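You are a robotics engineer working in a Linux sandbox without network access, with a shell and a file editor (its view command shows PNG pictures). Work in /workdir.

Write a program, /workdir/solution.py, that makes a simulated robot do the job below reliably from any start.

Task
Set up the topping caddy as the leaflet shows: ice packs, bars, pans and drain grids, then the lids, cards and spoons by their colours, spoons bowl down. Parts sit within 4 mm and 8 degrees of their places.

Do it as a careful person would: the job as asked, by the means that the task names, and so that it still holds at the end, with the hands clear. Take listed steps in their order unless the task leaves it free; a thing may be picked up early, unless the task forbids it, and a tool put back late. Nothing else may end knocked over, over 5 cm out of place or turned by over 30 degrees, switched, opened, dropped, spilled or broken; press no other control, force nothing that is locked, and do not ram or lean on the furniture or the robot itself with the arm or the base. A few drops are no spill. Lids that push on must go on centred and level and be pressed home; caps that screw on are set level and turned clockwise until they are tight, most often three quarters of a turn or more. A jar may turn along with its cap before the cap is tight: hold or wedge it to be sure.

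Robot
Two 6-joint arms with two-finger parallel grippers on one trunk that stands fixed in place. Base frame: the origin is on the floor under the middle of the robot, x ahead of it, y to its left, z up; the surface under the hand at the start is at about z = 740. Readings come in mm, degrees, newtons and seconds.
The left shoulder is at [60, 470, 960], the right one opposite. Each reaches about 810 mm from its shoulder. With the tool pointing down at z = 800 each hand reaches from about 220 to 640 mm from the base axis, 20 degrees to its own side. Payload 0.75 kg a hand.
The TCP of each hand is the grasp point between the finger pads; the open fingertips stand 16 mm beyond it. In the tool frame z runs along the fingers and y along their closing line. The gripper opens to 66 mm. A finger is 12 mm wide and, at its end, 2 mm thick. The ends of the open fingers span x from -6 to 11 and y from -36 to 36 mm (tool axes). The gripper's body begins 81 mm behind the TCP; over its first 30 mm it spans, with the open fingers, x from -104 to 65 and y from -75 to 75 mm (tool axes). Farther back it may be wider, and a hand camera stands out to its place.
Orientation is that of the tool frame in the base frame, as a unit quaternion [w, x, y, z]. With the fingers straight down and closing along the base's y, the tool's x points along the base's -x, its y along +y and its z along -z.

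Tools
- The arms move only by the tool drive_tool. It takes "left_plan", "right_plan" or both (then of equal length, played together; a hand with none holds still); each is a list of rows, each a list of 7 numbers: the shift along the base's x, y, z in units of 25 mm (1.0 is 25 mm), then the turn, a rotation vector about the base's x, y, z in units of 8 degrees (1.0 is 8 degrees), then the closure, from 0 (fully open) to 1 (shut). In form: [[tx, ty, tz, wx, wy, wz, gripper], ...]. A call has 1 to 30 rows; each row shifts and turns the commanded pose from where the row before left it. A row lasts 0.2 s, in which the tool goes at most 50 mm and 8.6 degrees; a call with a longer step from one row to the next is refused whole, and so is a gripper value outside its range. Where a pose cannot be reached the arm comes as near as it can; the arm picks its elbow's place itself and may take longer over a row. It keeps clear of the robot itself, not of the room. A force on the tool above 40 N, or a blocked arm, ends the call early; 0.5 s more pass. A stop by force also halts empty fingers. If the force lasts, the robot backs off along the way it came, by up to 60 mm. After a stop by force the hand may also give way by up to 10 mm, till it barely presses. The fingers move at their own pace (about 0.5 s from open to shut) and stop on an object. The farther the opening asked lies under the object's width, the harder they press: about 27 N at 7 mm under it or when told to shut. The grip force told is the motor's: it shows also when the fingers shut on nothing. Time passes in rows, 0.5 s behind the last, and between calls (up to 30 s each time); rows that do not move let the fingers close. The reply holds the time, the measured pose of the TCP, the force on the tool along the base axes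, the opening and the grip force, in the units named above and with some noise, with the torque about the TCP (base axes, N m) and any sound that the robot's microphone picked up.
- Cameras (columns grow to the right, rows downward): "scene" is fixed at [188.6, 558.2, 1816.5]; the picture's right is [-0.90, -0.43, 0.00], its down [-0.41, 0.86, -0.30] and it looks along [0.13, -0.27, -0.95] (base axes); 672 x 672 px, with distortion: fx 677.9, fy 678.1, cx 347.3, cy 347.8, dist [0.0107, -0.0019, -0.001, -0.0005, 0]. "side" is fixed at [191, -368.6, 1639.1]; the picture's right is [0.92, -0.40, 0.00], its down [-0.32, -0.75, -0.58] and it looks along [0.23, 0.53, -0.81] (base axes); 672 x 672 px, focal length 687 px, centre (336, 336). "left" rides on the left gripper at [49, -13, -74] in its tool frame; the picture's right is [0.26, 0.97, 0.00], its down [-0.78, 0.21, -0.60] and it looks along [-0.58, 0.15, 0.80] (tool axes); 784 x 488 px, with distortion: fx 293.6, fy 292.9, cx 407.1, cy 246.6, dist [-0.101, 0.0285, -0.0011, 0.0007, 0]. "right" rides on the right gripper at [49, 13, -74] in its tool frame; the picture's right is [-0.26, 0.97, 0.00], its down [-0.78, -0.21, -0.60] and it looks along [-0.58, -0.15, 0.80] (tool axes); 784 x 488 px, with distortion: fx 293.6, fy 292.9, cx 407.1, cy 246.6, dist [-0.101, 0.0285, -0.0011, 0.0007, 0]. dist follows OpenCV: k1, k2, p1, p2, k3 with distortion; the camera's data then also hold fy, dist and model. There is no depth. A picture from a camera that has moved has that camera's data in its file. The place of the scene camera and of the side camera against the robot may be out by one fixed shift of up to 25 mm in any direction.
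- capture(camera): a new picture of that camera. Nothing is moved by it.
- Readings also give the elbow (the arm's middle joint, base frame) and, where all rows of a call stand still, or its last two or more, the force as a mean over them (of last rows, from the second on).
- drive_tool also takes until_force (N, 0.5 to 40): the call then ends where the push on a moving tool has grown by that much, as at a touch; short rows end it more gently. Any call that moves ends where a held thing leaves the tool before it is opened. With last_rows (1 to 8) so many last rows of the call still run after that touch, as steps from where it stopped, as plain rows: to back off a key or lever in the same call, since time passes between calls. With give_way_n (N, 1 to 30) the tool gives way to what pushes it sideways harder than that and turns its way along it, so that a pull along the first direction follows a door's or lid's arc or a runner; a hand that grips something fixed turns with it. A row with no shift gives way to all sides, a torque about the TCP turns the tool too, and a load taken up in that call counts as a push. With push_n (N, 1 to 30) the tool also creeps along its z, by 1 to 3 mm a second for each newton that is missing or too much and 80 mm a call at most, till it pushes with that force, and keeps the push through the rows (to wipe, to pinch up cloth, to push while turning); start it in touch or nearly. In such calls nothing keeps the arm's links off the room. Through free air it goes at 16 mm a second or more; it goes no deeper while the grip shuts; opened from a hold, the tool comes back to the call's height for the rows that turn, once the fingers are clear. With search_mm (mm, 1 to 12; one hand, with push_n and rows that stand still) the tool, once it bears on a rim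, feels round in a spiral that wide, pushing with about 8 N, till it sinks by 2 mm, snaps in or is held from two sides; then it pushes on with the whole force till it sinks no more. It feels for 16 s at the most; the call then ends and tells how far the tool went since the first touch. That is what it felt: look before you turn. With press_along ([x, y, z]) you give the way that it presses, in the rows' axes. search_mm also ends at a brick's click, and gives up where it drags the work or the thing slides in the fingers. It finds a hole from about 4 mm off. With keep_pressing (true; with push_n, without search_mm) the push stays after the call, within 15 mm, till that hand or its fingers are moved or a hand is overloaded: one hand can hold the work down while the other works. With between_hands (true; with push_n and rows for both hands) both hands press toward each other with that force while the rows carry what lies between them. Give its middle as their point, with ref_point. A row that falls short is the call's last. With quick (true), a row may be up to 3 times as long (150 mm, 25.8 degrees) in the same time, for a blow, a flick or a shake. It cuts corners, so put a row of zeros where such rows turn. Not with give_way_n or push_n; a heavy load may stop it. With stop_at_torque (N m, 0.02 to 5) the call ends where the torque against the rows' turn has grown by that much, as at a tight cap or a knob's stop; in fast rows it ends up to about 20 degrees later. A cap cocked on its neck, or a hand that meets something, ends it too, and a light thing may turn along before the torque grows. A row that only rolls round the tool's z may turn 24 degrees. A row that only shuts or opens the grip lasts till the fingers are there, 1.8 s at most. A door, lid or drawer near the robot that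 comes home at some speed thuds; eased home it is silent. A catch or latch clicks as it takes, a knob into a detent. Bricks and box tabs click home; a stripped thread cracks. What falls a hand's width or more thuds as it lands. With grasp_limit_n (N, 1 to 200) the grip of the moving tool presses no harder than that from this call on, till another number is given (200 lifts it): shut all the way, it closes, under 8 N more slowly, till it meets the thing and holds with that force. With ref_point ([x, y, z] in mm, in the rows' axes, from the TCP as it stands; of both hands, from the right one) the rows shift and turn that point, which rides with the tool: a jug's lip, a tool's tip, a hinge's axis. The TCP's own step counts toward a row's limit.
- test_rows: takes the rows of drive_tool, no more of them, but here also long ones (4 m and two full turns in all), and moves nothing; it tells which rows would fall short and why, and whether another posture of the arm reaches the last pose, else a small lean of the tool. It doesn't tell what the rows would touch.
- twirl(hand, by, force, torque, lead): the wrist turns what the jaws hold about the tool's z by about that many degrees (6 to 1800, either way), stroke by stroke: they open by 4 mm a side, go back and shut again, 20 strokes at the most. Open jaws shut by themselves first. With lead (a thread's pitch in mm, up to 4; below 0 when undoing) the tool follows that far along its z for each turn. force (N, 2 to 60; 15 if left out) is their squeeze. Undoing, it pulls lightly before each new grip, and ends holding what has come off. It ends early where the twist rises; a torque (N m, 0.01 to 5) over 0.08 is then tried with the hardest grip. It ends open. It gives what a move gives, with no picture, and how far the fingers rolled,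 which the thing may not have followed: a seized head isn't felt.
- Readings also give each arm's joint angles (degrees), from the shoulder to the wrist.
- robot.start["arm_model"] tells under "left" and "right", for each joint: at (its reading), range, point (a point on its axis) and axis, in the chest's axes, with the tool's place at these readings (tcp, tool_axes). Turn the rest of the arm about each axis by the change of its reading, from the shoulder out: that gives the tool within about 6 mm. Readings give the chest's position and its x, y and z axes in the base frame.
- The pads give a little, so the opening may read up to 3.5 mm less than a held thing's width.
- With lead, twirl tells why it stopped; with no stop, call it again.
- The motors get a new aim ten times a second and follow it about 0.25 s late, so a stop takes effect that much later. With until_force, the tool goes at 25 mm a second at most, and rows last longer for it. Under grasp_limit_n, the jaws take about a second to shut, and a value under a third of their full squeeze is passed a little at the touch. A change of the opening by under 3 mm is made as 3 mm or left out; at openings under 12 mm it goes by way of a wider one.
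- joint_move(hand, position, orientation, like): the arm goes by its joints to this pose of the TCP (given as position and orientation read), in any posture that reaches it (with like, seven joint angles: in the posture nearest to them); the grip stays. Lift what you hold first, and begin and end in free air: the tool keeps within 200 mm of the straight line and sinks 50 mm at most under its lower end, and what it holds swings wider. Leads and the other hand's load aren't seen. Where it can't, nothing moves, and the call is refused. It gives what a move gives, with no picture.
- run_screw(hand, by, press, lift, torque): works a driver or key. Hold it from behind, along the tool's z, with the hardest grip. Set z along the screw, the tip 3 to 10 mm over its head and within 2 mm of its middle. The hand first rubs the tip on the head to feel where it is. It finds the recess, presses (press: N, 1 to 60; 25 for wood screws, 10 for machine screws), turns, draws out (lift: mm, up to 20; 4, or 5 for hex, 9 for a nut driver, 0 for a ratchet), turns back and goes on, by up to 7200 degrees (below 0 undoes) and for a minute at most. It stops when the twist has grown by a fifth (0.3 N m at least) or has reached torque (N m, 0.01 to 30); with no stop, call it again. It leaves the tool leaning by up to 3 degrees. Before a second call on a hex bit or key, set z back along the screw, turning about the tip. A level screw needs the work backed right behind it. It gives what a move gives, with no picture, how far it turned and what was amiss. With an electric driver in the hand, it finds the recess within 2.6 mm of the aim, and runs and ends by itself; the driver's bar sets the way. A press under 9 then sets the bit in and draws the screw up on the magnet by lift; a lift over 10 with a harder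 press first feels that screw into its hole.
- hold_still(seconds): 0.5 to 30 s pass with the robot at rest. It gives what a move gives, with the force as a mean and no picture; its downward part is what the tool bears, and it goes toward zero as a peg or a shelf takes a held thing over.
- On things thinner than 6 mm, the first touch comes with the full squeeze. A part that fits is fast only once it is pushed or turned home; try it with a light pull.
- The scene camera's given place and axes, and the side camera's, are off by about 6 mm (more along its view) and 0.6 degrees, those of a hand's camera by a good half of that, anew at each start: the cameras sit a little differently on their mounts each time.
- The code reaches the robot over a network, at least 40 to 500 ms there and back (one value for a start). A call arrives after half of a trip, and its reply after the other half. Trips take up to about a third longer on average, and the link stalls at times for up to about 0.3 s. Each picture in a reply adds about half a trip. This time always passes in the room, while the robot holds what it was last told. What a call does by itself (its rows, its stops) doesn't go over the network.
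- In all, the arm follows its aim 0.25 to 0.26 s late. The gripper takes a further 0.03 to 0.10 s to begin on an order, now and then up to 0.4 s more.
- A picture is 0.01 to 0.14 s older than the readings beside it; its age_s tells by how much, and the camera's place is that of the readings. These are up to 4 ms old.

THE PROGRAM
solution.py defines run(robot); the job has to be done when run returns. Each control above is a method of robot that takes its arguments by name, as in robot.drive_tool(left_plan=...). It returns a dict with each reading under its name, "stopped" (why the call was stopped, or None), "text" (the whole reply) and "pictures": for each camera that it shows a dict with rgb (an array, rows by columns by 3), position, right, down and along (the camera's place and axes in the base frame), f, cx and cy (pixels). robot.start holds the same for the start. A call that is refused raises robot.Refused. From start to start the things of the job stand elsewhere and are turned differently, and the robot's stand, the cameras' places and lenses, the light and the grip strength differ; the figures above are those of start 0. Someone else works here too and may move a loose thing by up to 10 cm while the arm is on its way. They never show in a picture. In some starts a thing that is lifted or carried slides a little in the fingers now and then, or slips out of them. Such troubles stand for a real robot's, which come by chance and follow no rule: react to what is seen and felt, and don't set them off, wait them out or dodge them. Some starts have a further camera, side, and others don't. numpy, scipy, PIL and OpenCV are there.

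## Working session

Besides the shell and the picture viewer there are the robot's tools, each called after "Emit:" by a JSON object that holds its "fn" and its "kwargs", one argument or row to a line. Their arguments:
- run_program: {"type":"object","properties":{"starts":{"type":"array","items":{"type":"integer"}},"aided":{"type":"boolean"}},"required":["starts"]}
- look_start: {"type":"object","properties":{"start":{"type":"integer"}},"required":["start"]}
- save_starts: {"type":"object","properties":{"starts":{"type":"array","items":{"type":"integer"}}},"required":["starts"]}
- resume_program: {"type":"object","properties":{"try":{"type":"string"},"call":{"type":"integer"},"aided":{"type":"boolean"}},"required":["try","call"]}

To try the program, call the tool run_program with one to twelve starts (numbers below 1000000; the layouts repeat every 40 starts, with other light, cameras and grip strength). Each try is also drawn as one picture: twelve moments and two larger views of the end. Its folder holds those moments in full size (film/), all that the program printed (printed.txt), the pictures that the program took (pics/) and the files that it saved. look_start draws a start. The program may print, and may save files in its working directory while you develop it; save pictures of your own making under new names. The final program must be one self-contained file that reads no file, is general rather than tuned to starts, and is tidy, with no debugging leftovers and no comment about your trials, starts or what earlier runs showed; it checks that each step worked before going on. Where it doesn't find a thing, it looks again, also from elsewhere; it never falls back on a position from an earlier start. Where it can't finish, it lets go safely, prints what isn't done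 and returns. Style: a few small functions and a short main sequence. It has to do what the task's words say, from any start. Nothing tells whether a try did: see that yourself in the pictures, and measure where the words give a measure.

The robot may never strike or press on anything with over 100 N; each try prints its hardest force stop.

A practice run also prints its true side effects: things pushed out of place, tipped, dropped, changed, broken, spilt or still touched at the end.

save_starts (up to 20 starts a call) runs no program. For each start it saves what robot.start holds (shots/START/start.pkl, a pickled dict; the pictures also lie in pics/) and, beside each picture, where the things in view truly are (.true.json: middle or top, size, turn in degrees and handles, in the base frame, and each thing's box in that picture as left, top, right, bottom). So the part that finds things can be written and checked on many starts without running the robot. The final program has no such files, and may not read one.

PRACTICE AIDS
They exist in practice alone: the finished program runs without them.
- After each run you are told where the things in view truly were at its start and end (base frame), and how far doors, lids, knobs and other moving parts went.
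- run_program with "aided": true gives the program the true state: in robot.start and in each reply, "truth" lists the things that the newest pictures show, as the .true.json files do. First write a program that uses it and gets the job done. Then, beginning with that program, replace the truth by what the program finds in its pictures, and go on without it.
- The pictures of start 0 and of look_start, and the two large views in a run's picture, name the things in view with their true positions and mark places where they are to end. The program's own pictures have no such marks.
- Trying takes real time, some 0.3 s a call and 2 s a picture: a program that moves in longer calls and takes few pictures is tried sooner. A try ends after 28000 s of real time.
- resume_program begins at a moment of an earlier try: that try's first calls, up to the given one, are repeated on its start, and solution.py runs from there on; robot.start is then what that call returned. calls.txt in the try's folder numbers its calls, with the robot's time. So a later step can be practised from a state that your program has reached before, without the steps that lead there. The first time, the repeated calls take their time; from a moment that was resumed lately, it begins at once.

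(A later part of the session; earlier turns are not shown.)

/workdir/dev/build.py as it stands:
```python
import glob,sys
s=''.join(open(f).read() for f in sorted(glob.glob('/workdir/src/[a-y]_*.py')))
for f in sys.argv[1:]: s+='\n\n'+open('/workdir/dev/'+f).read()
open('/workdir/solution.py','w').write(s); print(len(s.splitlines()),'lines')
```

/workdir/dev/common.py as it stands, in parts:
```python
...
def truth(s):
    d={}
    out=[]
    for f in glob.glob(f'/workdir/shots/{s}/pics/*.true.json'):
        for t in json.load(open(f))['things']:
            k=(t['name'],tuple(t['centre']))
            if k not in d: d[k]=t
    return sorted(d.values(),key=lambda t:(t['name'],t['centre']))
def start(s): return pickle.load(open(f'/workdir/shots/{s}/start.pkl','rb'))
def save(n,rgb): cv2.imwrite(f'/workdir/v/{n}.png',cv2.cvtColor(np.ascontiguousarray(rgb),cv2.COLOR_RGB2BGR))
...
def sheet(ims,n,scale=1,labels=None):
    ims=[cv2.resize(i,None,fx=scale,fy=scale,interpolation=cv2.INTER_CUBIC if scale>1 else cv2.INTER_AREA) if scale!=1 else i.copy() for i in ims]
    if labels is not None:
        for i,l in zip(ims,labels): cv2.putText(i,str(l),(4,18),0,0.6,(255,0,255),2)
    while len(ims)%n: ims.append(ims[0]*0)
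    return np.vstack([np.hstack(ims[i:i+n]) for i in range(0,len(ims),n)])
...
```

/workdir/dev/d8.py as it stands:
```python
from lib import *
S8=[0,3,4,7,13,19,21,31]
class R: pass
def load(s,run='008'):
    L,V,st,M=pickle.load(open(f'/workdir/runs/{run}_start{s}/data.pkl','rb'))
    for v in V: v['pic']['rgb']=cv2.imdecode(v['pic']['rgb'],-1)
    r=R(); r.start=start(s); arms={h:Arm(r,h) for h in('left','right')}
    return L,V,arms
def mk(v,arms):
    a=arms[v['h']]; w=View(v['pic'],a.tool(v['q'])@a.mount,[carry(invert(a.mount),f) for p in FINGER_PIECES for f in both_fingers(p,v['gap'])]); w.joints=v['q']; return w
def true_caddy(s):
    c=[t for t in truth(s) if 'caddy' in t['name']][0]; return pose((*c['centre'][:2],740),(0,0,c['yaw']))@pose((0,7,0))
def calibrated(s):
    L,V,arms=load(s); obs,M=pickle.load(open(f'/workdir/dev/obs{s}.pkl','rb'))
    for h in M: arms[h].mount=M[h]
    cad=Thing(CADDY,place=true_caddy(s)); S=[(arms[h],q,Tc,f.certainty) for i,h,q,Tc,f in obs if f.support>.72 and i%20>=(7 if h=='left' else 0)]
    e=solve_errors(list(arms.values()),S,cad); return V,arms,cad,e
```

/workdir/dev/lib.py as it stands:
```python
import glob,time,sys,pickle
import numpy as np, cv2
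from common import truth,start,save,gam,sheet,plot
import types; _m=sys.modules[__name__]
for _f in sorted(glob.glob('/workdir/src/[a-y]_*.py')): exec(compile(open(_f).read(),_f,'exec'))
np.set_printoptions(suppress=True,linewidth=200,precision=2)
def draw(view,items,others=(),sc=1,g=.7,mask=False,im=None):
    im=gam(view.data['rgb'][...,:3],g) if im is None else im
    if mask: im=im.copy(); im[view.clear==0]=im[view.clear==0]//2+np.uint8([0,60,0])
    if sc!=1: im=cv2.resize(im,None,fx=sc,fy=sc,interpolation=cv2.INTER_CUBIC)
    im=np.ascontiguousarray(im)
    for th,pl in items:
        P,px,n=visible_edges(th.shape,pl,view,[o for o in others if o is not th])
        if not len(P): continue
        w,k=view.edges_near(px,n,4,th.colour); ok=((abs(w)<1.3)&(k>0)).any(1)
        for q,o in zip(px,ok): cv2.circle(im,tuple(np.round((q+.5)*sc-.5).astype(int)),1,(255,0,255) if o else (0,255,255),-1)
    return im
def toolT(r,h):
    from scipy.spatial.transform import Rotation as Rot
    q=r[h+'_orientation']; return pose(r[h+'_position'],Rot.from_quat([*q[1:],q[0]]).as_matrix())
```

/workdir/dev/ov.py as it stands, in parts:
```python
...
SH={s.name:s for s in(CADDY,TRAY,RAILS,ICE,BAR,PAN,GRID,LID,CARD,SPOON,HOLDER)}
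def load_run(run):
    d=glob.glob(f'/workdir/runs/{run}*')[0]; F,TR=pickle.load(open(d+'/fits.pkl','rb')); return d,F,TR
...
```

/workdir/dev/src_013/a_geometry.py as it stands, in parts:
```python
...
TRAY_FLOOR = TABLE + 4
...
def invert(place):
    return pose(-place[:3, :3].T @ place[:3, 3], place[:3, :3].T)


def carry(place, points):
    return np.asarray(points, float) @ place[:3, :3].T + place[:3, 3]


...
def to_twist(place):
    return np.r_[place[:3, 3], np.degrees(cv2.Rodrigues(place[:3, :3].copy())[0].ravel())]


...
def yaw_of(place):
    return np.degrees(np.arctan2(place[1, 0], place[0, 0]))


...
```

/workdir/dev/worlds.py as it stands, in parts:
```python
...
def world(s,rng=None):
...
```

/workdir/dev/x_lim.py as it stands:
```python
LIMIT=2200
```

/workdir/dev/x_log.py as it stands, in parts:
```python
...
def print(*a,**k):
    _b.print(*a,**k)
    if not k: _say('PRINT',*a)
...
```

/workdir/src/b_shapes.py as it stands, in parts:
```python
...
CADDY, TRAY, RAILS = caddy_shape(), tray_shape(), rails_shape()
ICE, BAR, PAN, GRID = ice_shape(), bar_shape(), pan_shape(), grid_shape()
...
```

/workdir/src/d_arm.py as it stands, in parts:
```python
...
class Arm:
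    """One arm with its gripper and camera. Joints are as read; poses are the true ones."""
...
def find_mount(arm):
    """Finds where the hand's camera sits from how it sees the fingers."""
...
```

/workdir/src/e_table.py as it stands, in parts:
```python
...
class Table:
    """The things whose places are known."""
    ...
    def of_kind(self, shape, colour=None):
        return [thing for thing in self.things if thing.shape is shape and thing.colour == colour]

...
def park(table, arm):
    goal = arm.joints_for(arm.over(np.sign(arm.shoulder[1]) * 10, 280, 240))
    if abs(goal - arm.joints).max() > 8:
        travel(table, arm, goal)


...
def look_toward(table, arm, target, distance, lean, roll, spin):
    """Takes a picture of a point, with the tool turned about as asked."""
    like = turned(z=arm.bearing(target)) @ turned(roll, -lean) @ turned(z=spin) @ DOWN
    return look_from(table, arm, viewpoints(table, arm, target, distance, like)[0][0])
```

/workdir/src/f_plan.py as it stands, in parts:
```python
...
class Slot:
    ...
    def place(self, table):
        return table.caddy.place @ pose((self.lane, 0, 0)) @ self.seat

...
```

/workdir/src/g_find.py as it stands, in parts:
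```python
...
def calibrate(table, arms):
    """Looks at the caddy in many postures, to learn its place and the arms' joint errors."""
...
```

```bash
cd /workdir; for s in 2 3 6; do grep -A32 " survey" runs/014_start$s/log.txt | grep -v " c[0-9]* " | head -0; awk '/ survey/{f=1} f&&/^      /{print} /FILL/{exit}' runs/014_start$s/log.txt | grep -E "bar|ice|caddy|tray|rails"; grep -A1 -E "^ *[0-9]+ +[0-9]+ c[0-9]+ +-> \(array" runs/014_start$s/log.txt | head -1 | cut -c1-400; done; cat dev/sim.py dev/worlds.py dev/t.py
```

```text
      caddy [ 467.4   67.8  740.     0.     0.  -164.8]
      tray [508.6 357.3 740.    0.    0.   89.2]
      tray [ 503.7 -245.4  740.     0.     0.    91.4]
      blue ice pack [ 558.5 -142.2  748.8    1.1   -0.    88.4]
      blue ice pack [ 563.7 -220.2  747.4    0.    -0.8   94.7]
      bar [ 599.1 -373.9  745.1   -5.7    7.4   90.6]
      bar [ 584.6 -318.7  743.8   -0.    -1.7   91.8]
      rails [ 503.7 -245.4  740.     0.     0.   -88.6]
  46   81 c25   -> (array([467.4,  67.8]), np.float64(-164.8), [(array([-0.9,  0.3, -0.6,  1.2, -0.6, -4.5]), array([ 1.8, -0.1,  0.4,  0. ,  0.1, -0. ])), (array([-0.8, -0.3,  0.1,  1.2,  1.1, -4.5]), array([ 1.3, -0.2, -0.3,  0.1,  0. , -0. ]))])
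      caddy [479.5 208.9 740.    0.    0.   10.7]
      tray [509.7 518.3 740.    0.    0.   90. ]
      tray [ 517.2 -110.   740.     0.     0.    87.6]
      blue ice pack [586.  -11.2 741.9  -1.4  -0.1  84.6]
      blue ice pack [582.9 -90.7 742.5  -0.1   1.5  91. ]
      bar [ 594.1 -189.2  742.8    2.1    0.9   87.4]
      bar [ 429.4 -185.9  747.7   -2.6    2.8   87.6]
      rails [ 517.2 -110.   740.     0.     0.   -92.4]
  46   73 c25   -> (array([479.5, 208.9]), np.float64(10.7), [(array([-0.5,  0.1, -0.1,  1.1, -2.4, -2.9]), array([ 1.2, -0.1, -0. , -0.1,  0. , -0. ])), (array([ 0.3,  0.2, -0.1, -1.5, -1.9, -2.7]), array([ 1.1,  0.3,  0.2,  0.1,  0.2, -0. ]))])
      caddy [460.5 128.2 740.    0.    0.   83.1]
      tray [507.  410.7 740.    0.    0.   90.3]
      tray [ 514.5 -208.2  740.     0.     0.    89.8]
      blue ice pack [ 579.3 -108.8  742.9   -0.3   -0.2   86.8]
      blue ice pack [ 580.3 -187.1  743.1    0.1    0.    92.9]
      bar [ 429.  -323.3  749.9    2.7   -4.5   90.5]
      bar [ 428.7 -335.4  745.5    5.2   -6.5   90.3]
      rails [ 514.5 -208.2  740.     0.     0.   -90.2]
  44   74 c25   -> (array([460.5, 128.2]), np.float64(83.1), [(array([-1. ,  0.1, -0.1,  1.6, -0.2, -1. ]), array([-0.7,  0.3, -3. ,  0.1, -0.2, -0. ])), (array([ 1.2,  0.6, -0.5, -3.9,  0.6,  0.2]), array([0.7, 0.5, 0. , 0.1, 0.1, 0. ]))])
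"""sim.py START... : dry run of the flow with a kinematic stand-in robot and an oracle for the fits"""
import lib
from worlds import *
from scipy.spatial.transform import Rotation as Rot
import collections,traceback
cv2.setNumThreads(1)
V='-v' in sys.argv
class Fake:
    class Refused(Exception): pass
    def __init__(s,st): s.start=st; s.n=0; s.pics=0; s.rows=0; s.warn=collections.Counter()
    def bind(s,T,arms):
        s.T=T; s.arms={a.side:a for a in arms}; s.c={a.side:a.aim.copy() for a in arms}; s.q={a.side:a.joints.copy() for a in arms}; s.gap={a.side:66. for a in arms}
        for a in arms: a.robot=s
    def reply(s):
        r=dict(stopped=None,text='')
        for h,a in s.arms.items():
            p=a.forward(s.q[h]); x=Rot.from_matrix(p[:3,:3]).as_quat(); r[h+'_position']=p[:3,3]; r[h+'_orientation']=[x[3],*x[:3]]; r[h+'_finger_gap']=s.gap[h]
        return r
    def drive_tool(s,**k):
        s.n+=1
        for key,rows in k.items():
            if not key.endswith('_plan'): continue
            h=key[:-5]; a=s.arms[h]; assert 1<=len(rows)<=30; rel=s.T.relief(); worst=99; s.rows+=len(rows)
            for r in rows:
                st=np.array(r[:6])*(25,25,25,8,8,8); assert np.linalg.norm(st[:3])<50 and np.linalg.norm(st[3:])<8.6 and 0<=r[6]<=1
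                s.c[h]=stepped(s.c[h],st); c=a.inverse(s.c[h]); up,fo=np.sin(np.radians([c[1]+SHOULDER_BEND,c[1]+c[2]]))
                if np.linalg.norm(a.forward(c)[:3,3]-s.c[h][:3,3])>3 or (c<LOWEST-4).any() or (c>HIGHEST+4).any(): s.warn[f'limit {h} {s.slot} {np.flatnonzero((c<LOWEST-4)|(c>HIGHEST+4))}']+=1
                c-=np.array([0,-.85*up-.5*fo,-.6*fo,0,0,0]); f=np.array([.1,.45+.45*up,.35,.1,.1,.1]); s.q[h]=np.clip(s.q[h],c-f,c+f)
                s.gap[h]=max(66*(1-r[6]),a.load.width-2 if a.load else 0)
                worst=min(worst,clearance(rel,a.tool(s.q[h]),hand_points(s.gap[h])) if not(r[6]==1 and not a.load) else 99)
            who=[f.name for f in traceback.extract_stack() if f.name in('pick','seat','put_down','hand_over','let_go','close_on','inspect','lower','hover','park','drag','look_from')]
            if worst<-2: s.warn[f'touch {s.slot} {"/".join(who)} {round(worst/5)*5}']+=1
        return s.reply()
    def capture(s,camera):
        s.pics+=1; a=s.arms[camera]; p=a.forward(s.q[camera])@a.nominal_mount
        return dict(pictures={camera:dict(s.start['pictures'][camera],position=p[:3,3],right=p[:3,0],down=p[:3,1],along=p[:3,2])})
def oracle(thing,views,guess,spread,others=(),frame=None): return Fit(guess,.9,100,np.eye(6))
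lib.fit=oracle
for st in [int(a) for a in sys.argv[1:] if a[0]!='-']:
    T,arms=world(st,np.random.default_rng(st)); F=Fake(start(st)); F.bind(T,arms); t0=time.time(); slots=[s for step in all_slots() for s in step]; out=[]; F.slot=''
    for a in arms: park(T,a)
    for sl in slots:
        sl.thing=choose_thing(T,sl,slots); F.slot=str(sl.thing); n=F.n
        try: fill(T,arms,sl); out.append(str(F.n-n))
        except Trouble as e:
            out.append('XX'); sl.thing.place=sl.place(T)
            for a in arms: a.load=None
    print(st,' '.join(out),'calls',F.n,'pics',F.pics,'rows',F.rows,'%.0fs'%(time.time()-t0),dict(F.warn),flush=True)
from d8 import *
def world(s,rng=None):
    T=Table(); T.caddy.place=true_caddy(s); tr=truth(s); get=lambda n:[t for t in tr if n in t['name']]
    def P(t,z=None,turn=0): return pose((*t['centre'][:2],t['foot_top_z'][0] if z is None else z),(0,0,t['yaw']+turn))
    def add(sh,c,p): T.things.append(Thing(sh,c,p)); return p
    for t in get('ice'): add(ICE,'blue',P(t))
    for t in get('pan bar'): add(BAR,None,P(t,t['centre'][2]-6))
    pans=[add(PAN,None,P(t)) for t in get('topping pan')]
    y=add(LID,'yellow',P(get('yellow pan')[0])); g=add(LID,'green',P(get('green pan')[0])); add(LID,'red',y@invert(g)@y if abs(offset(y,g)[5])<2 else y@pose((-94,0,0)))
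    a=add(CARD,'yellow',P(get('cheese')[0])); b=add(CARD,'green',P(get('chives')[0])); c=add(CARD,'red',pose((a[:3,3]+b[:3,3])/2,a[:3,:3]))
    for p in(a,b,c): add(HOLDER,None,p)
    add(TRAY,None,levelled(c,740)@pose((0,-139,0)))
    y=add(SPOON,'yellow',P(get('yellow top')[0],747.5)); add(SPOON,'green',P(get('green top')[0],747.5)); add(SPOON,'red',y@pose((38,0,0)))
    tray=levelled(y,740)@turned(z=180)@pose((-75,-87.5,0)); add(TRAY,None,tray); add(RAILS,None,tray)
    for t in get('grid'): add(GRID,None,P(t,744 if t['tilt']<2 else 746))
    add(GRID,None,tray@pose((27,-85,4)))
    r=R(); r.start=start(s); arms=[Arm(r,h) for h in('left','right')]
    if rng is not None:
        for a in arms: a.error=rng.normal(size=6)*[1,.2,.2,3,1.3,2.5]
    return T,arms
from worlds import *
cv2.setNumThreads(1)
for s in map(int,sys.argv[1:]):
    T,arms=world(s); used=[]; out=[]; t0=time.time()
    for step in all_slots():
        for sl in step:
            sl.thing=th=min([t for t in T.of_kind(sl.shape,sl.colour) if t not in used],key=lambda t:np.linalg.norm(t.place[:3,3]-arms[0].shoulder))
            g=ways_to_take(T,arms,th); how,o,tk=plan(T,arms,sl,g)
            out.append((how[0] if how!='seat' else '')+('%s%.1f'%(o.arm.side[0].upper(),o.cost) if np.isfinite(o.cost) else 'XX%d'%len(g))+('@%d'%(o.goal.place[2,3]-740) if how[0]=='p' and np.isfinite(o.cost) else ''))
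            th.place=sl.place(T); used.append(th)
        out.append('|')
    print(s,round(yaw_of(T.caddy.place)),' '.join(out),'%.0fs'%(time.time()-t0),flush=True)
```

```bash
cd /workdir/dev; cat > q1.py <<'E'
from ov import *
d,F,TR=load_run('014_start2')
fs=[(i,f) for i,f in enumerate(F[:130]) if f['who']=='find' and f['shape'] in('bar','pan')]
for i,f in fs: print(i,f['shape'],'%.2f'%f['support'],f['count'],to_twist(f['place']),[v[0]['call'] for v in f['views']])
for c in (30,34,44,46):
    print([(t['name'],t['centre'],t['yaw']) for t in TR.get(c) or [] if 'pan bar' in t['name'] or 'topping pan' in t['name']])
P=sorted([f for f in glob.glob(d+'/pics/*.png') if '/000_' not in f],key=lambda f:int(f.split('/')[-1].split('_')[0]))
print([p.split('/')[-1] for p in P[11:23]])
save('a',sheet([cv2.imread(p)[...,::-1] for p in P[11:23]],3,.66))
E
timeout 100 python q1.py
```

```text
81 pan 0.71 803 [412.64 456.06 745.76  -0.22  -0.39  89.32] [35, 37, 27]
82 pan 0.84 828 [411.09 362.29 746.67  -0.37  -0.1   89.31] [35, 37, 27]
83 pan 0.60 397 [410.29 269.85 745.68   0.47  -1.05  89.14] [35, 33, 37]
84 pan 0.57 306 [406.39 295.06 743.27  -0.13  -0.47  89.24] [35, 27, 33]
85 pan 0.31 1029 [543.82 443.4  741.44  -0.71  -0.74  89.61] [35, 29, 37]
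86 pan 0.33 994 [524.98 443.27 746.81   0.14  -0.86  89.21] [35, 29, 37]
111 bar 0.00 0 [ 582. -280.  746.    0.    0.   90.] [46, 48, 44]
112 bar 0.58 310 [ 584.64 -318.66  743.8    -0.02   -1.67   91.79] [46, 48, 50]
113 bar 0.55 310 [ 599.13 -373.86  745.1    -5.71    7.4    90.59] [46, 50, 42]
114 bar 0.54 424 [ 417.79 -376.69  753.47   -3.39    2.45   91.56] [48, 50, 40]
115 bar 0.49 358 [ 394.83 -115.42  743.98    0.64   -1.37   91.62] [42, 48, 40]
116 bar 0.54 300 [ 585.21 -358.95  745.47   -9.27    6.48   91.59] [46, 48, 50]
117 bar 0.57 331 [ 299.8  -313.23  752.13   -0.67   -0.94   -0.96] [50, 40, 48]
118 bar 0.57 353 [ 300.16 -291.95  751.95   -0.5    -0.95   -0.97] [50, 40, 48]
119 bar 0.43 354 [ 423.12 -115.37  744.57   -0.95    1.27   92.22] [42, 48, 40]
120 bar 0.59 353 [ 300.72 -261.85  751.76   -1.59   -0.15  179.03] [40, 50, 42]
[]
[]
[('pan bar', [420.0, -325.0, 756.0], -88.0), ('pan bar', [421.0, -361.0, 756.0], -88.0), ('topping pan', [408.0, 459.0, 769.0], -90.0), ('topping pan', [408.0, 365.0, 769.0], -90.0), ('topping pan', [408.0, 271.0, 769.0], -90.0)]
[('pan bar', [420.0, -325.0, 756.0], -88.0), ('pan bar', [421.0, -361.0, 756.0], -88.0), ('topping pan', [408.0, 459.0, 769.0], -90.0), ('topping pan', [408.0, 365.0, 769.0], -90.0), ('topping pan', [408.0, 271.0, 769.0], -90.0)]
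['039_left.png', '042_left.png', '044_left.png', '047_left.png', '049_left.png', '052_left.png', '056_right.png', '058_right.png', '061_right.png', '063_right.png', '066_right.png', '068_right.png']
```

View /workdir/v/a.png

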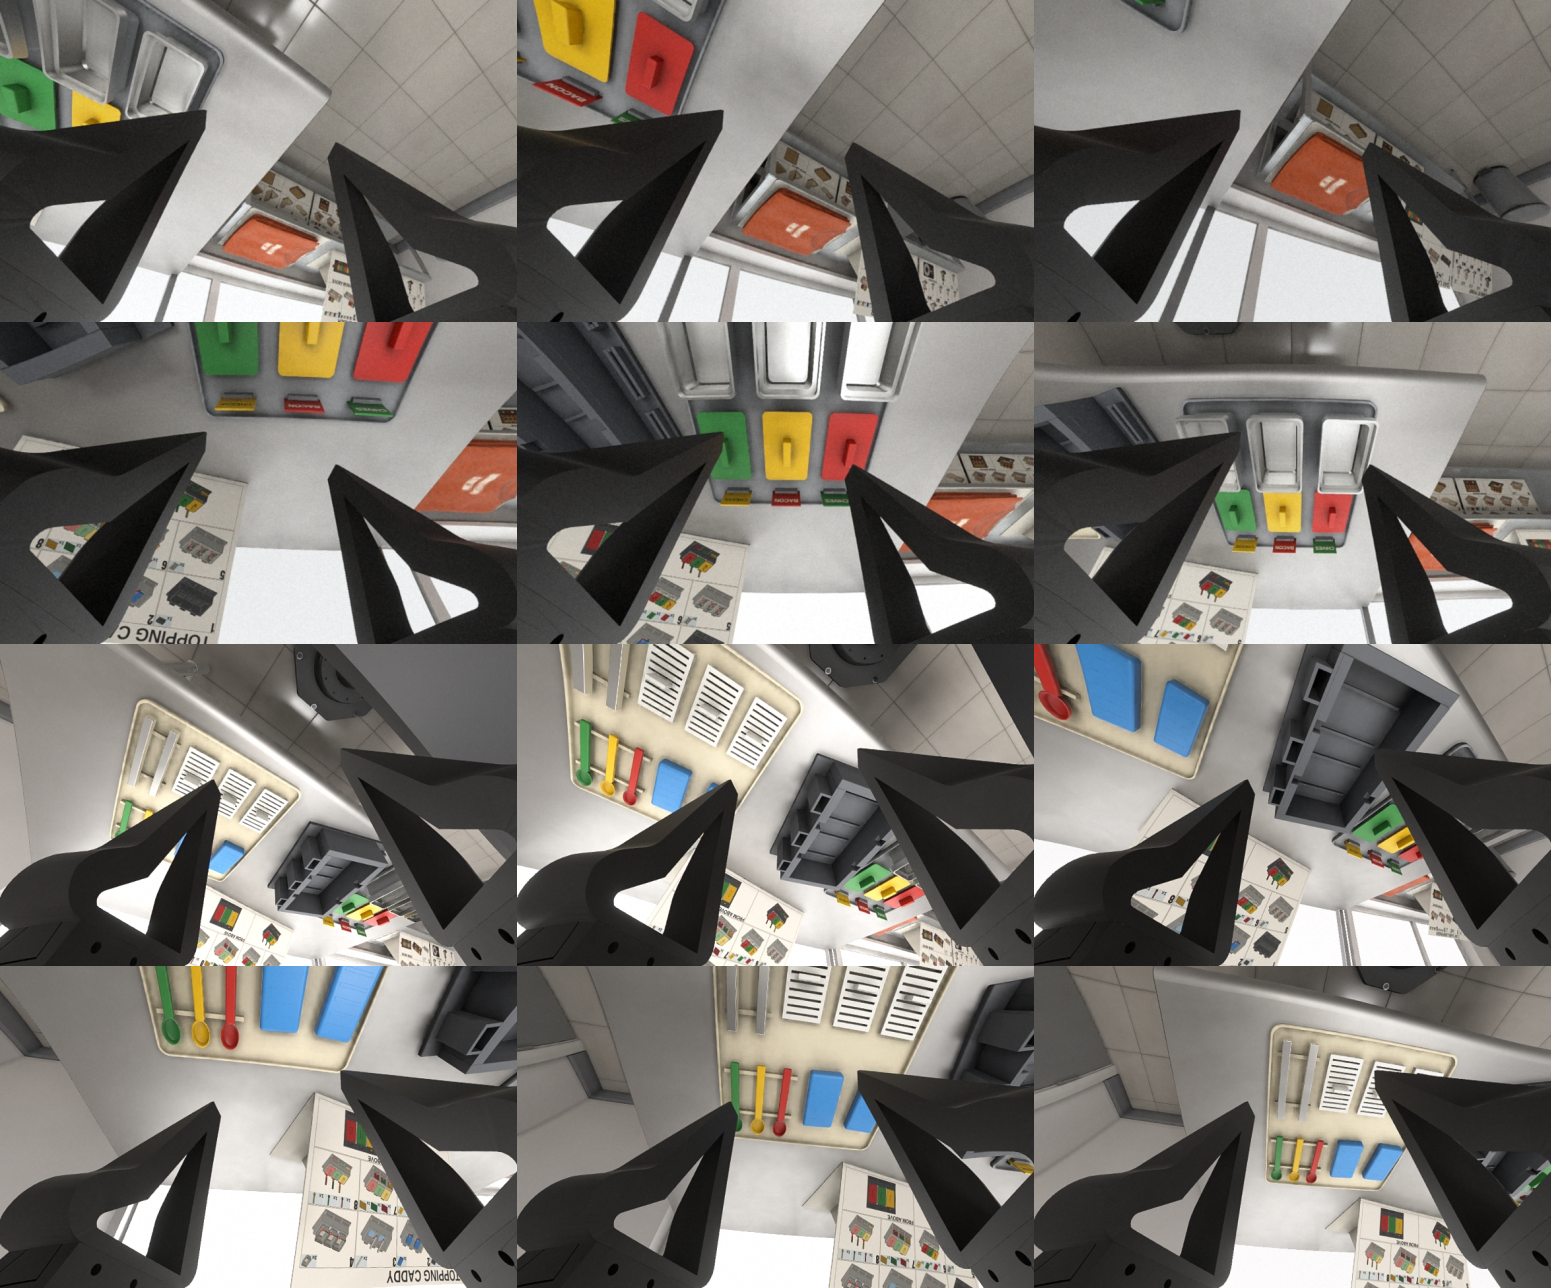

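```bash
cd /workdir/dev; cat > q2.py <<'E'
from worlds import *
for s in range(40):
    T,arms=world(s); c=T.caddy.place; tr=T.of_kind(TRAY)
    bars=[to_twist(invert(tr[1].place)@b.place)[[0,1,2,5]].round().astype(int).tolist() for b in T.of_kind(BAR)]
    print(s,c[:2,3].round(),round(yaw_of(c)),[(t.place[:2,3].round().tolist(),round(yaw_of(t.place))) for t in tr],bars,[t['tilt'] for t in truth(s) if 'pan bar' in t['name']], 'side' in start(s)['pictures'])
E
timeout 200 python q2.py | sed 's/\.0//g' ; (timeout 500 python t.py $(seq 0 19) > o1.txt &  timeout 500 python t.py $(seq 20 39) > o2.txt; wait); cat o1.txt o2.txt
```

```text
0 [419. 254.] -22 [([444, 567], -90), ([442, -59], -90)] [[115, -80, 10, 0], [79, -80, 10, 0]] [0, 0] True
1 [461. 159.] 180 [([450, 465], -90), ([450, -175], -90)] [[115, -80, 10, 0], [79, -80, 10, 0]] [0, 0] True
2 [467.  71.] -164 [([500, 365], -90), ([497, -242], -88)] [[80, -80, 10, 0], [116, -80, 10, 0]] [0, 0] True
3 [473. 209.] 11 [([500, 515], -90), ([505, -110], -92)] [[150, -110, 9, -33], [78, -81, 10, 0]] [14, 0] True
4 [515. 188.] 5 [([550, 465], -90), ([549, -137], -92)] [[151, -89, 0, -2], [79, -79, 10, 0]] [0, 0] True
5 [514. 226.] -85 [([500, 515], -90), ([495, -101], -93)] [[114, -80, 10, 0], [78, -80, 10, 0]] [0, 0] True
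6 [461. 130.] 83 [([500, 415], -90), ([510, -208], -90)] [[114, -80, 10, 0], [78, -80, 10, 0]] [0, 0] True
7 [532. 111.] -91 [([494, 407], -90), ([507, -195], -93)] [[158, -107, 0, 180], [81, -79, 10, 0]] [0, 0] True
8 [522. 102.] -88 [([550, 415], -90), ([540, -195], -92)] [[116, -80, 10, 0], [80, -80, 10, 0]] [0, 0] True
9 [477. 109.] 15 [([494, 414], -91), ([501, -194], -89)] [[150, -112, 9, -152], [79, -80, 10, 0]] [16, 0] True
10 [485. 118.] -93 [([500, 415], -90), ([494, -182], -89)] [[151, -110, 0, 173], [114, -80, 10, 0]] [0, 0] True
11 [472. 161.] -101 [([450, 465], -90), ([455, -163], -91)] [[114, -81, 10, 0], [78, -80, 10, 0]] [0, 0] True
12 [505. 108.] -78 [([500, 415], -90), ([491, -209], -89)] [[80, -80, 10, 0], [116, -79, 10, 0]] [0, 0] True
13 [524. 117.] -81 [([499, 418], -89), ([494, -202], -89)] [[78, -81, 10, 0], [124, -53, 11, -161]] [0, 5] True
14 [525.  95.] -97 [([500, 415], -90), ([496, -196], -90)] [[115, -80, 10, 0], [148, -52, 0, 178]] [0, 0] True
15 [466. 224.] -21 [([500, 515], -90), ([495, -93], -91)] [[80, -80, 10, 0], [158, -73, 0, -179]] [0, 0] True
16 [514. 116.] -101 [([500, 415], -90), ([498, -203], -88)] [[77, -80, 10, 0], [113, -80, 10, 0]] [0, 0] True
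17 [506.  72.] -84 [([500, 365], -90), ([499, -229], -87)] [[146, -136, 10, 139], [78, -80, 10, 0]] [13, 0] True
18 [477.  87.] -90 [([489, 412], -90), ([496, -196], -90)] [[79, -80, 10, 0], [146, -56, 10, 159]] [0, 22] True
19 [544. 167.] 99 [([550, 465], -90), ([548, -146], -90)] [[159, -132, 0, 3], [79, -80, 10, 0]] [0, 0] True
20 [522. 116.] 89 [([500, 415], -90), ([503, -187], -88)] [[79, -80, 10, 0], [115, -80, 10, 0]] [0, 0] True
21 [480.  88.] -175 [([500, 415], -90), ([502, -209], -95)] [[146, -76, 0, 1], [79, -81, 10, 0]] [90, 0] True
22 [434. 158.] -90 [([442, 462], -91), ([446, -147], -91)] [[115, -81, 10, 0], [79, -80, 10, 0]] [0, 0] True
23 [475. 188.] -92 [([440, 506], -89), ([448, -96], -90)] [[115, -80, 10, 0], [79, -80, 10, 0]] [0, 0] True
24 [425. 214.] -75 [([450, 515], -90), ([452, -116], -92)] [[116, -79, 10, 0], [80, -79, 10, 0]] [0, 0] True
25 [561. 160.] -77 [([550, 465], -90), ([547, -159], -86)] [[126, -138, 11, 11], [78, -80, 10, 0]] [3, 0] True
26 [473. 205.] -97 [([450, 515], -90), ([443, -96], -91)] [[114, -81, 10, 0], [78, -80, 10, 0]] [0, 0] True
27 [463. 100.] 11 [([500, 415], -90), ([506, -213], -89)] [[128, -127, 12, -19], [79, -81, 10, 0]] [0, 0] True
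28 [510.  59.] -89 [([500, 365], -90), ([492, -241], -92)] [[116, -79, 10, 0], [80, -79, 10, 0]] [0, 0] True
29 [482. 211.] -90 [([500, 515], -90), ([491, -96], -92)] [[160, -82, 0, 165], [79, -80, 10, 0]] [90, 0] True
30 [459. 229.] -90 [([450, 515], -90), ([445, -103], -88)] [[80, -80, 10, 0], [116, -80, 10, 0]] [0, 0] True
31 [558. 194.] -175 [([550, 515], -90), ([546, -96], -90)] [[79, -79, 10, 0], [154, -56, 0, 8]] [0, 0] True
32 [480. 181.] -87 [([450, 465], -90), ([450, -145], -92)] [[116, -79, 10, 0], [80, -79, 10, 0]] [0, 0] True
33 [492. 105.] -102 [([500, 415], -90), ([498, -190], -90)] [[115, -80, 10, 0], [79, -80, 10, 0]] [0, 0] True
34 [470. 158.] -97 [([500, 465], -90), ([496, -142], -90)] [[126, -105, 12, 163], [78, -79, 10, 0]] [0, 0] True
35 [523. 214.] -87 [([550, 515], -90), ([546, -96], -90)] [[149, -88, 10, 32], [79, -79, 10, 0]] [15, 0] True
36 [515. 221.] -91 [([500, 515], -90), ([497, -107], -85)] [[78, -80, 10, 0], [115, -81, 10, 0]] [0, 0] True
37 [492.  69.] -176 [([500, 365], -90), ([495, -244], -91)] [[114, -80, 10, 0], [78, -79, 10, 0]] [0, 0] True
38 [458. 147.] -161 [([498, 462], -89), ([491, -157], -91)] [[116, -80, 10, 0], [80, -80, 10, 0]] [0, 0] True
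39 [454. 155.] -85 [([450, 465], -90), ([453, -158], -94)] [[115, -80, 10, 0], [79, -81, 10, 0]] [0, 0] True
0 -22 L4.4 pR2.9@13 | pR1.9@4 pR2.0@4 | L1.4 L1.3 L1.2 | L0.9 L0.8 L1.7 | L1.0 L1.0 L1.0 | L0.6 L0.7 L0.6 | hR2.0 hR1.8 hR2.2 | 13s
1 180 pR2.9@0 pR1.6@0 | pR1.6@12 pR1.6@13 | L1.4 L1.3 L1.3 | L1.4 L4.0 pR1.3@0 | L1.0 L0.9 L0.8 | L0.6 L0.6 L0.6 | hR2.5 hR1.9 hR1.8 | 16s
2 -164 pR3.1@70 R5.7 | pR1.4@70 R2.9 | L1.4 L1.3 L1.3 | pR3.0@12 R4.0 R1.8 | L1.2 L0.8 L0.8 | L1.6 L0.7 L0.9 | hR4.2 hR3.0 hR2.4 | 11s
3 11 pR9.6@70 pR3.2@13 | pR1.9@13 pR2.2@12 | L1.4 L1.3 L1.3 | L1.2 L2.6 pR1.7@4 | L0.8 L0.8 L0.8 | L0.7 L1.1 L1.3 | hR2.0 hR1.9 hR2.4 | 15s
4 5 pR10.9@70 pR4.1@13 | pR1.9@12 XX0 | L1.3 L1.3 L1.4 | L2.7 pR2.6@0 pR2.3@12 | L0.8 L0.8 L1.3 | L4.0 L4.6 L6.8 | hR2.6 hR2.3 hR3.2 | 13s
5 -85 pL8.5@70 pR2.6@0 | pR1.7@13 pR1.7@13 | L1.4 L1.4 L1.3 | L1.0 L2.0 L5.8 | L0.8 L0.8 L0.8 | L0.8 L1.0 L0.7 | hR2.3 hR2.3 hR3.3 | 13s
6 83 pR3.6@70 pR1.9@70 | pR2.0@0 pR1.5@12 | L1.3 L1.4 L1.3 | R2.5 pR1.6@0 pR1.8@0 | L0.9 L0.8 L0.8 | L8.7 L1.3 L0.9 | hR1.8 hR1.7 hR1.8 | 17s
7 -91 pR3.7@0 pR2.9@0 | pR1.5@0 pR2.4@13 | L1.4 L1.4 L2.0 | L3.7 pR1.7@0 pR2.9@0 | L0.8 L1.0 L3.0 | L0.9 L0.7 L0.7 | hR2.7 hR3.6 hXX16 | 14s
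8 -88 pR5.5@70 pR4.5@70 | pR1.5@0 pR1.9@0 | L1.3 L1.4 L2.0 | pR2.9@12 pR2.9@12 pR3.3@12 | L0.8 L1.0 L2.6 | L5.0 L3.7 L3.8 | hR2.7 hR3.7 hXX12 | 14s
9 15 pR2.8@70 pR2.1@70 | pR2.1@70 pR2.2@13 | L1.4 L1.4 L1.3 | L3.1 pR2.1@12 pR2.4@12 | L0.8 L0.8 L1.1 | L1.2 L3.9 XX127 | hR1.8 hR1.7 hR1.9 | 18s
10 -93 pR3.8@70 pR2.2@13 | pR1.6@0 pR8.6@70 | L1.4 L1.4 L1.4 | L2.7 pR2.6@12 R3.1 | L0.8 L0.8 L1.2 | L1.2 L0.7 L0.7 | hR2.2 hR2.7 hR4.2 | 13s
11 -101 pR3.1@0 pR1.4@0 | pR1.5@13 pR1.5@13 | L1.5 L1.4 L1.5 | L1.4 L3.2 R3.7 | L0.8 L0.8 L0.8 | L0.7 L0.7 L0.6 | hR2.1 hR2.2 hR2.7 | 15s
12 -78 pR3.0@0 pR2.5@0 | pR1.6@0 pR1.9@0 | L1.3 L1.4 L2.0 | L3.4 pR1.4@0 pR2.3@0 | L0.8 L0.9 L3.7 | L1.2 L0.7 L0.7 | hR2.1 hR3.0 hR5.1 | 18s
13 -81 pR2.3@0 pR2.9@0 | pR1.5@0 pR2.4@0 | L1.3 L1.4 L2.1 | L3.1 pR1.4@0 pR2.5@0 | L0.8 L1.0 L3.8 | L1.1 L0.7 L0.7 | hR2.4 hR3.3 hR6.5 | 17s
14 -97 pR3.3@0 pR2.9@0 | pR1.6@0 XX0 | L1.4 L1.4 L2.0 | L3.4 pR1.8@0 R3.4 | L0.8 L1.0 L2.8 | L1.2 L0.7 L0.7 | hR2.8 hR3.7 hXX17 | 11s
15 -21 pL7.7@70 pR3.4@13 | pR1.9@13 pR2.2@13 | L1.3 L1.3 L1.3 | L0.9 L2.0 L5.7 | L0.9 L0.9 L0.9 | L0.7 L1.0 L0.7 | hR2.1 hR1.9 hR2.6 | 13s
16 -101 pR3.5@0 pR1.9@0 | pR1.5@0 pR1.6@0 | L1.4 L1.4 L1.5 | L3.2 pR1.5@0 R3.3 | L0.8 L0.9 L1.3 | L1.2 L0.8 L0.7 | hR2.6 hR3.1 hR4.4 | 14s
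17 -84 pR2.9@0 pR5.3@0 | pR1.6@0 R2.9 | L1.4 L1.5 L2.5 | L4.9 pR1.7@0 R3.5 | L0.8 L1.2 pL3.9@4 | L1.5 L0.7 L0.9 | hR2.5 hR4.0 hR7.7 | 17s
18 -90 pR3.7@70 pR2.2@70 | pR1.5@0 R3.9 | L1.4 L1.4 L1.7 | L3.4 pR2.5@12 R2.2 | L0.8 L0.9 L1.9 | L0.8 L0.6 L0.6 | hR2.3 hR2.9 hR5.3 | 12s
19 99 pR10.0@0 pR3.2@0 | pR2.3@13 pR2.8@13 | L1.6 L1.3 L1.4 | L2.6 pR2.7@12 pR2.6@4 | L1.7 L0.9 L0.8 | XX82 L7.2 L4.3 | hR2.6 hR2.2 hR2.9 | 15s
20 89 pR4.2@0 pR1.5@0 | pR1.7@0 pR1.5@0 | L1.7 L1.4 L1.4 | L2.7 pR1.5@0 pR1.5@0 | L1.9 L0.9 L0.8 | XX95 XX122 L3.5 | hR2.1 hR1.8 hR1.9 | 17s
21 -175 pR4.0@70 pR1.9@70 | pR2.1@13 XX0 | L1.6 L1.3 L1.3 | L5.6 pR2.0@12 R4.1 | L1.8 L0.9 L0.8 | L1.3 L0.7 L0.8 | hR5.3 hR3.0 hR2.2 | 12s
22 -90 pR4.1@70 pR1.9@13 | pR1.7@0 pR1.7@0 | L1.5 L1.4 L1.3 | L1.1 L2.5 R3.4 | L0.8 L0.8 L0.9 | L0.7 L0.7 L0.6 | hR1.9 hR2.0 hR2.4 | 15s
23 -92 pR6.4@0 pR2.0@0 | pR1.9@13 pR1.9@13 | L1.5 L1.4 L1.3 | L0.9 L1.3 L3.0 | L0.8 L0.8 L0.8 | L0.7 L0.7 L0.6 | hR2.0 hR2.1 hR2.6 | 15s
24 -75 pR5.1@70 pR2.3@13 | pR1.9@13 pR1.9@13 | L1.4 L1.4 L1.3 | L0.9 L1.7 L4.3 | L0.9 L0.9 L0.9 | L0.7 L0.7 L0.6 | hR1.9 hR1.9 hR2.1 | 14s
25 -77 pR6.6@0 pR4.4@0 | pR1.8@0 pR2.9@12 | L1.3 L1.3 L2.2 | L3.1 pR1.8@0 pR2.9@4 | L0.8 L1.0 L3.3 | L4.0 L3.9 L3.8 | hR3.1 hXX12 hR8.5 | 12s
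26 -97 pL4.7@0 pR2.4@13 | pR1.9@13 pR1.9@13 | L1.5 L1.4 L1.3 | L0.9 L1.3 L2.8 | L0.8 L0.8 L0.8 | L0.7 L0.8 L0.7 | hR2.0 hR2.1 hR2.4 | 14s
27 11 pR3.4@70 pR2.2@70 | R3.6 pR2.0@70 | L1.4 L1.3 L1.3 | R3.0 pR2.4@84 pR2.8@84 | L0.8 L0.8 L1.1 | L1.2 L2.6 XX124 | hR1.7 hR1.7 hR1.9 | 15s
28 -89 pR2.8@0 pXX126 | pR1.6@0 R4.0 | L1.4 L1.5 L2.7 | pR1.4@0 pR1.9@0 R2.6 | L0.8 L1.3 pL3.8@4 | L1.5 L0.7 L0.9 | hR2.8 hR4.3 hXX19 | 14s
29 -90 pR9.7@70 pR3.0@13 | pR1.9@13 pR2.6@13 | L1.4 L1.4 L1.3 | L1.0 L1.9 L4.5 | L0.8 L0.8 L0.8 | L0.8 L1.0 L0.7 | hR2.3 hR2.2 hR2.9 | 13s
30 -90 pR4.4@0 pR1.8@0 | pR1.6@13 pR1.7@13 | L1.5 L1.4 L1.3 | L0.9 L1.4 L3.2 | L0.8 L0.8 L0.8 | L0.7 L0.8 L0.7 | hR2.0 hR2.0 hR2.3 | 14s
31 -175 pL17.6@70 pR5.8@13 | pR1.8@13 pR2.8@13 | L1.9 L1.3 L1.3 | L1.8 L3.4 pR2.0@4 | L3.9 L0.9 L0.8 | L3.9 L4.6 L3.7 | hXX8 hR3.3 hR4.2 | 9s
32 -87 pR4.3@0 pR1.5@0 | pR1.6@13 pR1.6@13 | L1.5 L1.3 L1.5 | L1.3 L2.4 pR1.8@0 | L0.8 L0.8 L0.9 | L0.7 L0.7 L0.6 | hR2.0 hR2.2 hR2.8 | 16s
33 -102 pR3.8@70 pR2.1@70 | pR1.5@0 pR1.6@0 | L1.4 L1.4 L1.4 | L3.3 pR2.1@12 R2.5 | L0.8 L0.8 L1.2 | L1.2 L0.8 L0.7 | hR2.4 hR2.9 hR4.1 | 14s
34 -97 pR5.3@70 pR2.5@70 | pR1.9@13 pR2.2@13 | L1.4 L1.3 L1.4 | L1.6 L3.7 R3.9 | L0.8 L0.8 L0.8 | L0.9 L0.8 L0.7 | hR2.1 hR2.2 hR3.0 | 13s
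35 -87 pL17.9@70 pR5.5@70 | pR2.0@13 pR1.9@13 | L1.4 L1.4 L1.3 | L1.0 L3.4 pR2.0@4 | L0.8 L0.8 L0.9 | L3.8 L4.5 L3.7 | hR3.3 hR3.1 hXX5 | 10s
36 -91 pR7.0@0 pR2.3@0 | pR1.7@12 pR1.9@13 | L1.4 L1.4 L1.3 | L1.1 L2.3 pR1.6@4 | L0.8 L0.8 L0.8 | L0.8 L1.0 L0.7 | hR2.4 hR2.4 hR3.3 | 14s
37 -176 pR4.8@70 pR1.8@70 | pR2.1@70 R3.1 | L2.1 L1.3 L1.2 | pR3.3@12 pR2.1@0 R3.3 | L3.8 L1.0 L0.8 | L2.0 L0.7 L0.9 | hXX20 hR3.6 hR2.5 | 12s
38 -161 pR4.5@70 pR2.2@13 | pR2.0@13 pR2.0@13 | L1.4 L1.4 L1.3 | L1.7 L4.5 R4.9 | L0.8 L0.8 L0.8 | L0.8 L0.7 L0.8 | hR2.8 hR2.1 hR2.0 | 14s
39 -85 pR3.8@13 pR1.6@0 | pR1.7@0 pR1.7@0 | L1.4 L1.3 L1.5 | L1.3 L3.1 R5.4 | L0.8 L0.8 L0.9 | L0.6 L0.7 L0.6 | hR1.9 hR2.0 hR2.7 | 15s
```

```bash
cd /workdir/dev; cat > q3.py <<'E'
from ov import *
import collections
KEY={'ice pack':'ice','bar':'pan bar','pan':'topping pan','drain grid':'grid','lid':'lid','card':'card','spoon':'spoon','caddy':'caddy'}
R=collections.defaultdict(list)
for s in (0,1,2,3,5,6):
    d,F,TR=load_run('014_start%d'%s)
    # local offset of my frame against the truth: from the last caddy fit
    off=None
    for i,f in enumerate(F):
        call=f['views'][-1][0].get('call'); tr=TR.get(call) or []
        sh=SH.get(f['shape'])
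        if f['who']=='sight_caddy':
            c=[t for t in tr if 'caddy' in t['name']]
            R['caddy'].append((f['support'],0,s,i))
            if c and f['support']>.5: off=(call,np.array(c[0]['centre'])-carry(f['place'],(0,-7,35)))
        if f['who']=='refit' and off and off[0]==call:
            ts=[t for t in tr if KEY[f['shape']] in t['name']]
            if not ts: continue
            m=carry(f['place'],sh.bounds.mean(0))+off[1]; e=min(np.linalg.norm(m-t['centre']) for t in ts)
            if e<30: R[f['shape']].append((f['support'],e,s,i))
        elif f['who']=='refit': R['pick '+f['shape']].append((f['support'],0,s,i))
        if f['who']=='sight_load' and f['spread'][0]<2: R['held '+f['shape']].append((f['support'],0,s,i))
for k,v in sorted(R.items()):
    v=np.array(v); good=v[v[:,1]<2.2]; bad=v[v[:,1]>=2.2]
    print('%-16s n%3d'%(k,len(good)),np.percentile(good[:,0],[0,5,25,50,90]),'BAD',[(round(a,2),round(b,1),int(c),int(d)) for a,b,c,d in bad.tolist()])
E
timeout 200 python q3.py
```

```text
bar              n 14 [0.8  0.83 0.9  0.91 0.94] BAD [(0.92, 2.4, 0, 199), (0.55, 11.2, 1, 196), (0.53, 8.9, 1, 197), (0.49, 17.5, 1, 246), (0.83, 2.6, 1, 247), (0.53, 10.2, 1, 267), (0.8, 3.1, 3, 175), (0.88, 3.2, 3, 176), (0.61, 7.9, 3, 189), (0.66, 7.6, 5, 223)]
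caddy            n294 [0.08 0.37 0.81 0.87 0.95] BAD []
card             n  5 [0.85 0.85 0.87 0.92 0.95] BAD [(0.82, 2.2, 0, 536), (0.88, 7.8, 5, 694), (0.9, 9.2, 5, 695)]
drain grid       n 11 [0.77 0.83 0.91 0.93 0.94] BAD [(0.74, 6.5, 2, 377), (0.73, 4.3, 2, 378), (0.7, 7.3, 3, 345)]
held bar         n102 [0.17 0.44 0.66 0.74 0.88] BAD []
held card        n 73 [0.   0.62 0.84 0.93 0.98] BAD []
held drain grid  n201 [0.   0.06 0.8  0.91 0.97] BAD []
held ice pack    n 75 [0.64 0.79 0.85 0.91 0.99] BAD []
held lid         n276 [0.1  0.81 0.91 0.95 1.  ] BAD []
held pan         n101 [0.46 0.55 0.73 0.78 0.86] BAD []
held spoon       n 37 [0.   0.   0.84 0.93 1.  ] BAD []
ice pack         n 24 [0.79 0.83 0.87 0.9  0.95] BAD []
lid              n 12 [0.62 0.62 0.9  0.94 0.98] BAD []
pan              n 56 [0.64 0.7  0.8  0.83 0.9 ] BAD [(0.5, 6.0, 1, 316), (0.47, 5.7, 1, 332), (0.53, 4.6, 1, 364), (0.69, 2.3, 1, 365), (0.48, 5.0, 1, 380), (0.48, 5.0, 1, 396), (0.5, 4.8, 1, 412), (0.5, 5.5, 1, 428)]
pick bar         n 50 [0.38 0.5  0.69 0.75 0.88] BAD []
pick card        n 30 [0.13 0.4  0.85 0.89 0.95] BAD []
pick drain grid  n 60 [0.22 0.36 0.8  0.89 0.93] BAD []
pick ice pack    n 44 [0.75 0.83 0.95 0.99 1.  ] BAD []
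pick lid         n 32 [0.59 0.59 0.79 0.92 1.  ] BAD []
pick pan         n 62 [0.29 0.45 0.72 0.8  0.84] BAD []
pick spoon       n 18 [0.   0.   0.95 0.96 0.98] BAD []
```

```bash
cd /workdir; cp -r src dev/src_014; cat > dev/x_data2.py <<'E'
import pickle as _pk
def run(robot):
    table, arms = Table(), [Arm(robot, "left"), Arm(robot, "right")]
    out=dict(views=[],truth={}); n=[0]
    _look=Arm.look
    def lk(s):
        class P:
            def capture(_,**k):
                r=robot.capture(**k)
                for t in r.get('truth') or []: out['truth'][t['name']+str(t['centre'])]=t
                return r
        s.robot=P()
        try: v=_look(s)
        finally: s.robot=robot
        n[0]+=1; out['views'].append(dict(n=n[0],side=s.side,joints=s.joints,mount=s.mount,gap=s.gap,data={k:x for k,x in v.data.items() if k!='rgb'},stage=out.get('stage')))
        return v
    Arm.look=lk
    global solve_errors
    _se=solve_errors
    def solve_errors(arms,sightings,caddy):
        out['sightings']=[(a.side,*r) for a,*r in sightings]; return _se(arms,sightings,caddy)
    try:
        out['stage']='mount'
        for arm in arms:
            park(table, arm); out['mount_'+arm.side]=find_mount(arm)
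        out['stage']='caddy'
        calibrate(table, arms)
        out['caddy']=table.caddy.place; out['errors']=[(a.error,a.flange) for a in arms]
        out['stage']='survey'
        for arm in arms:
            middle=np.r_[500,table.caddy.place[1,3]+(305 if arm.side=='left' else -310),TRAY_FLOOR]
            for k,(x,y) in enumerate(((-80,-70),(-80,70),(80,70),(80,-70))):
                for s in (1,-1)[::1 if k%2 else -1]:
                    look_toward(table,arm,middle+(x,y,0),220,5,15*s,-25*s)
            park(table,arm)
    except Trouble as t: print(t)
    finally:
        out['start']={k:(v if k!='pictures' else {c:{a:b for a,b in p.items() if a!='rgb'} for c,p in v.items()}) for k,v in robot.start.items()}
        _pk.dump(out,open('data.pkl','wb'))
E
python dev/build.py x_data2.py x_guard.py x_lim.py
```

```text
1728 lines
```

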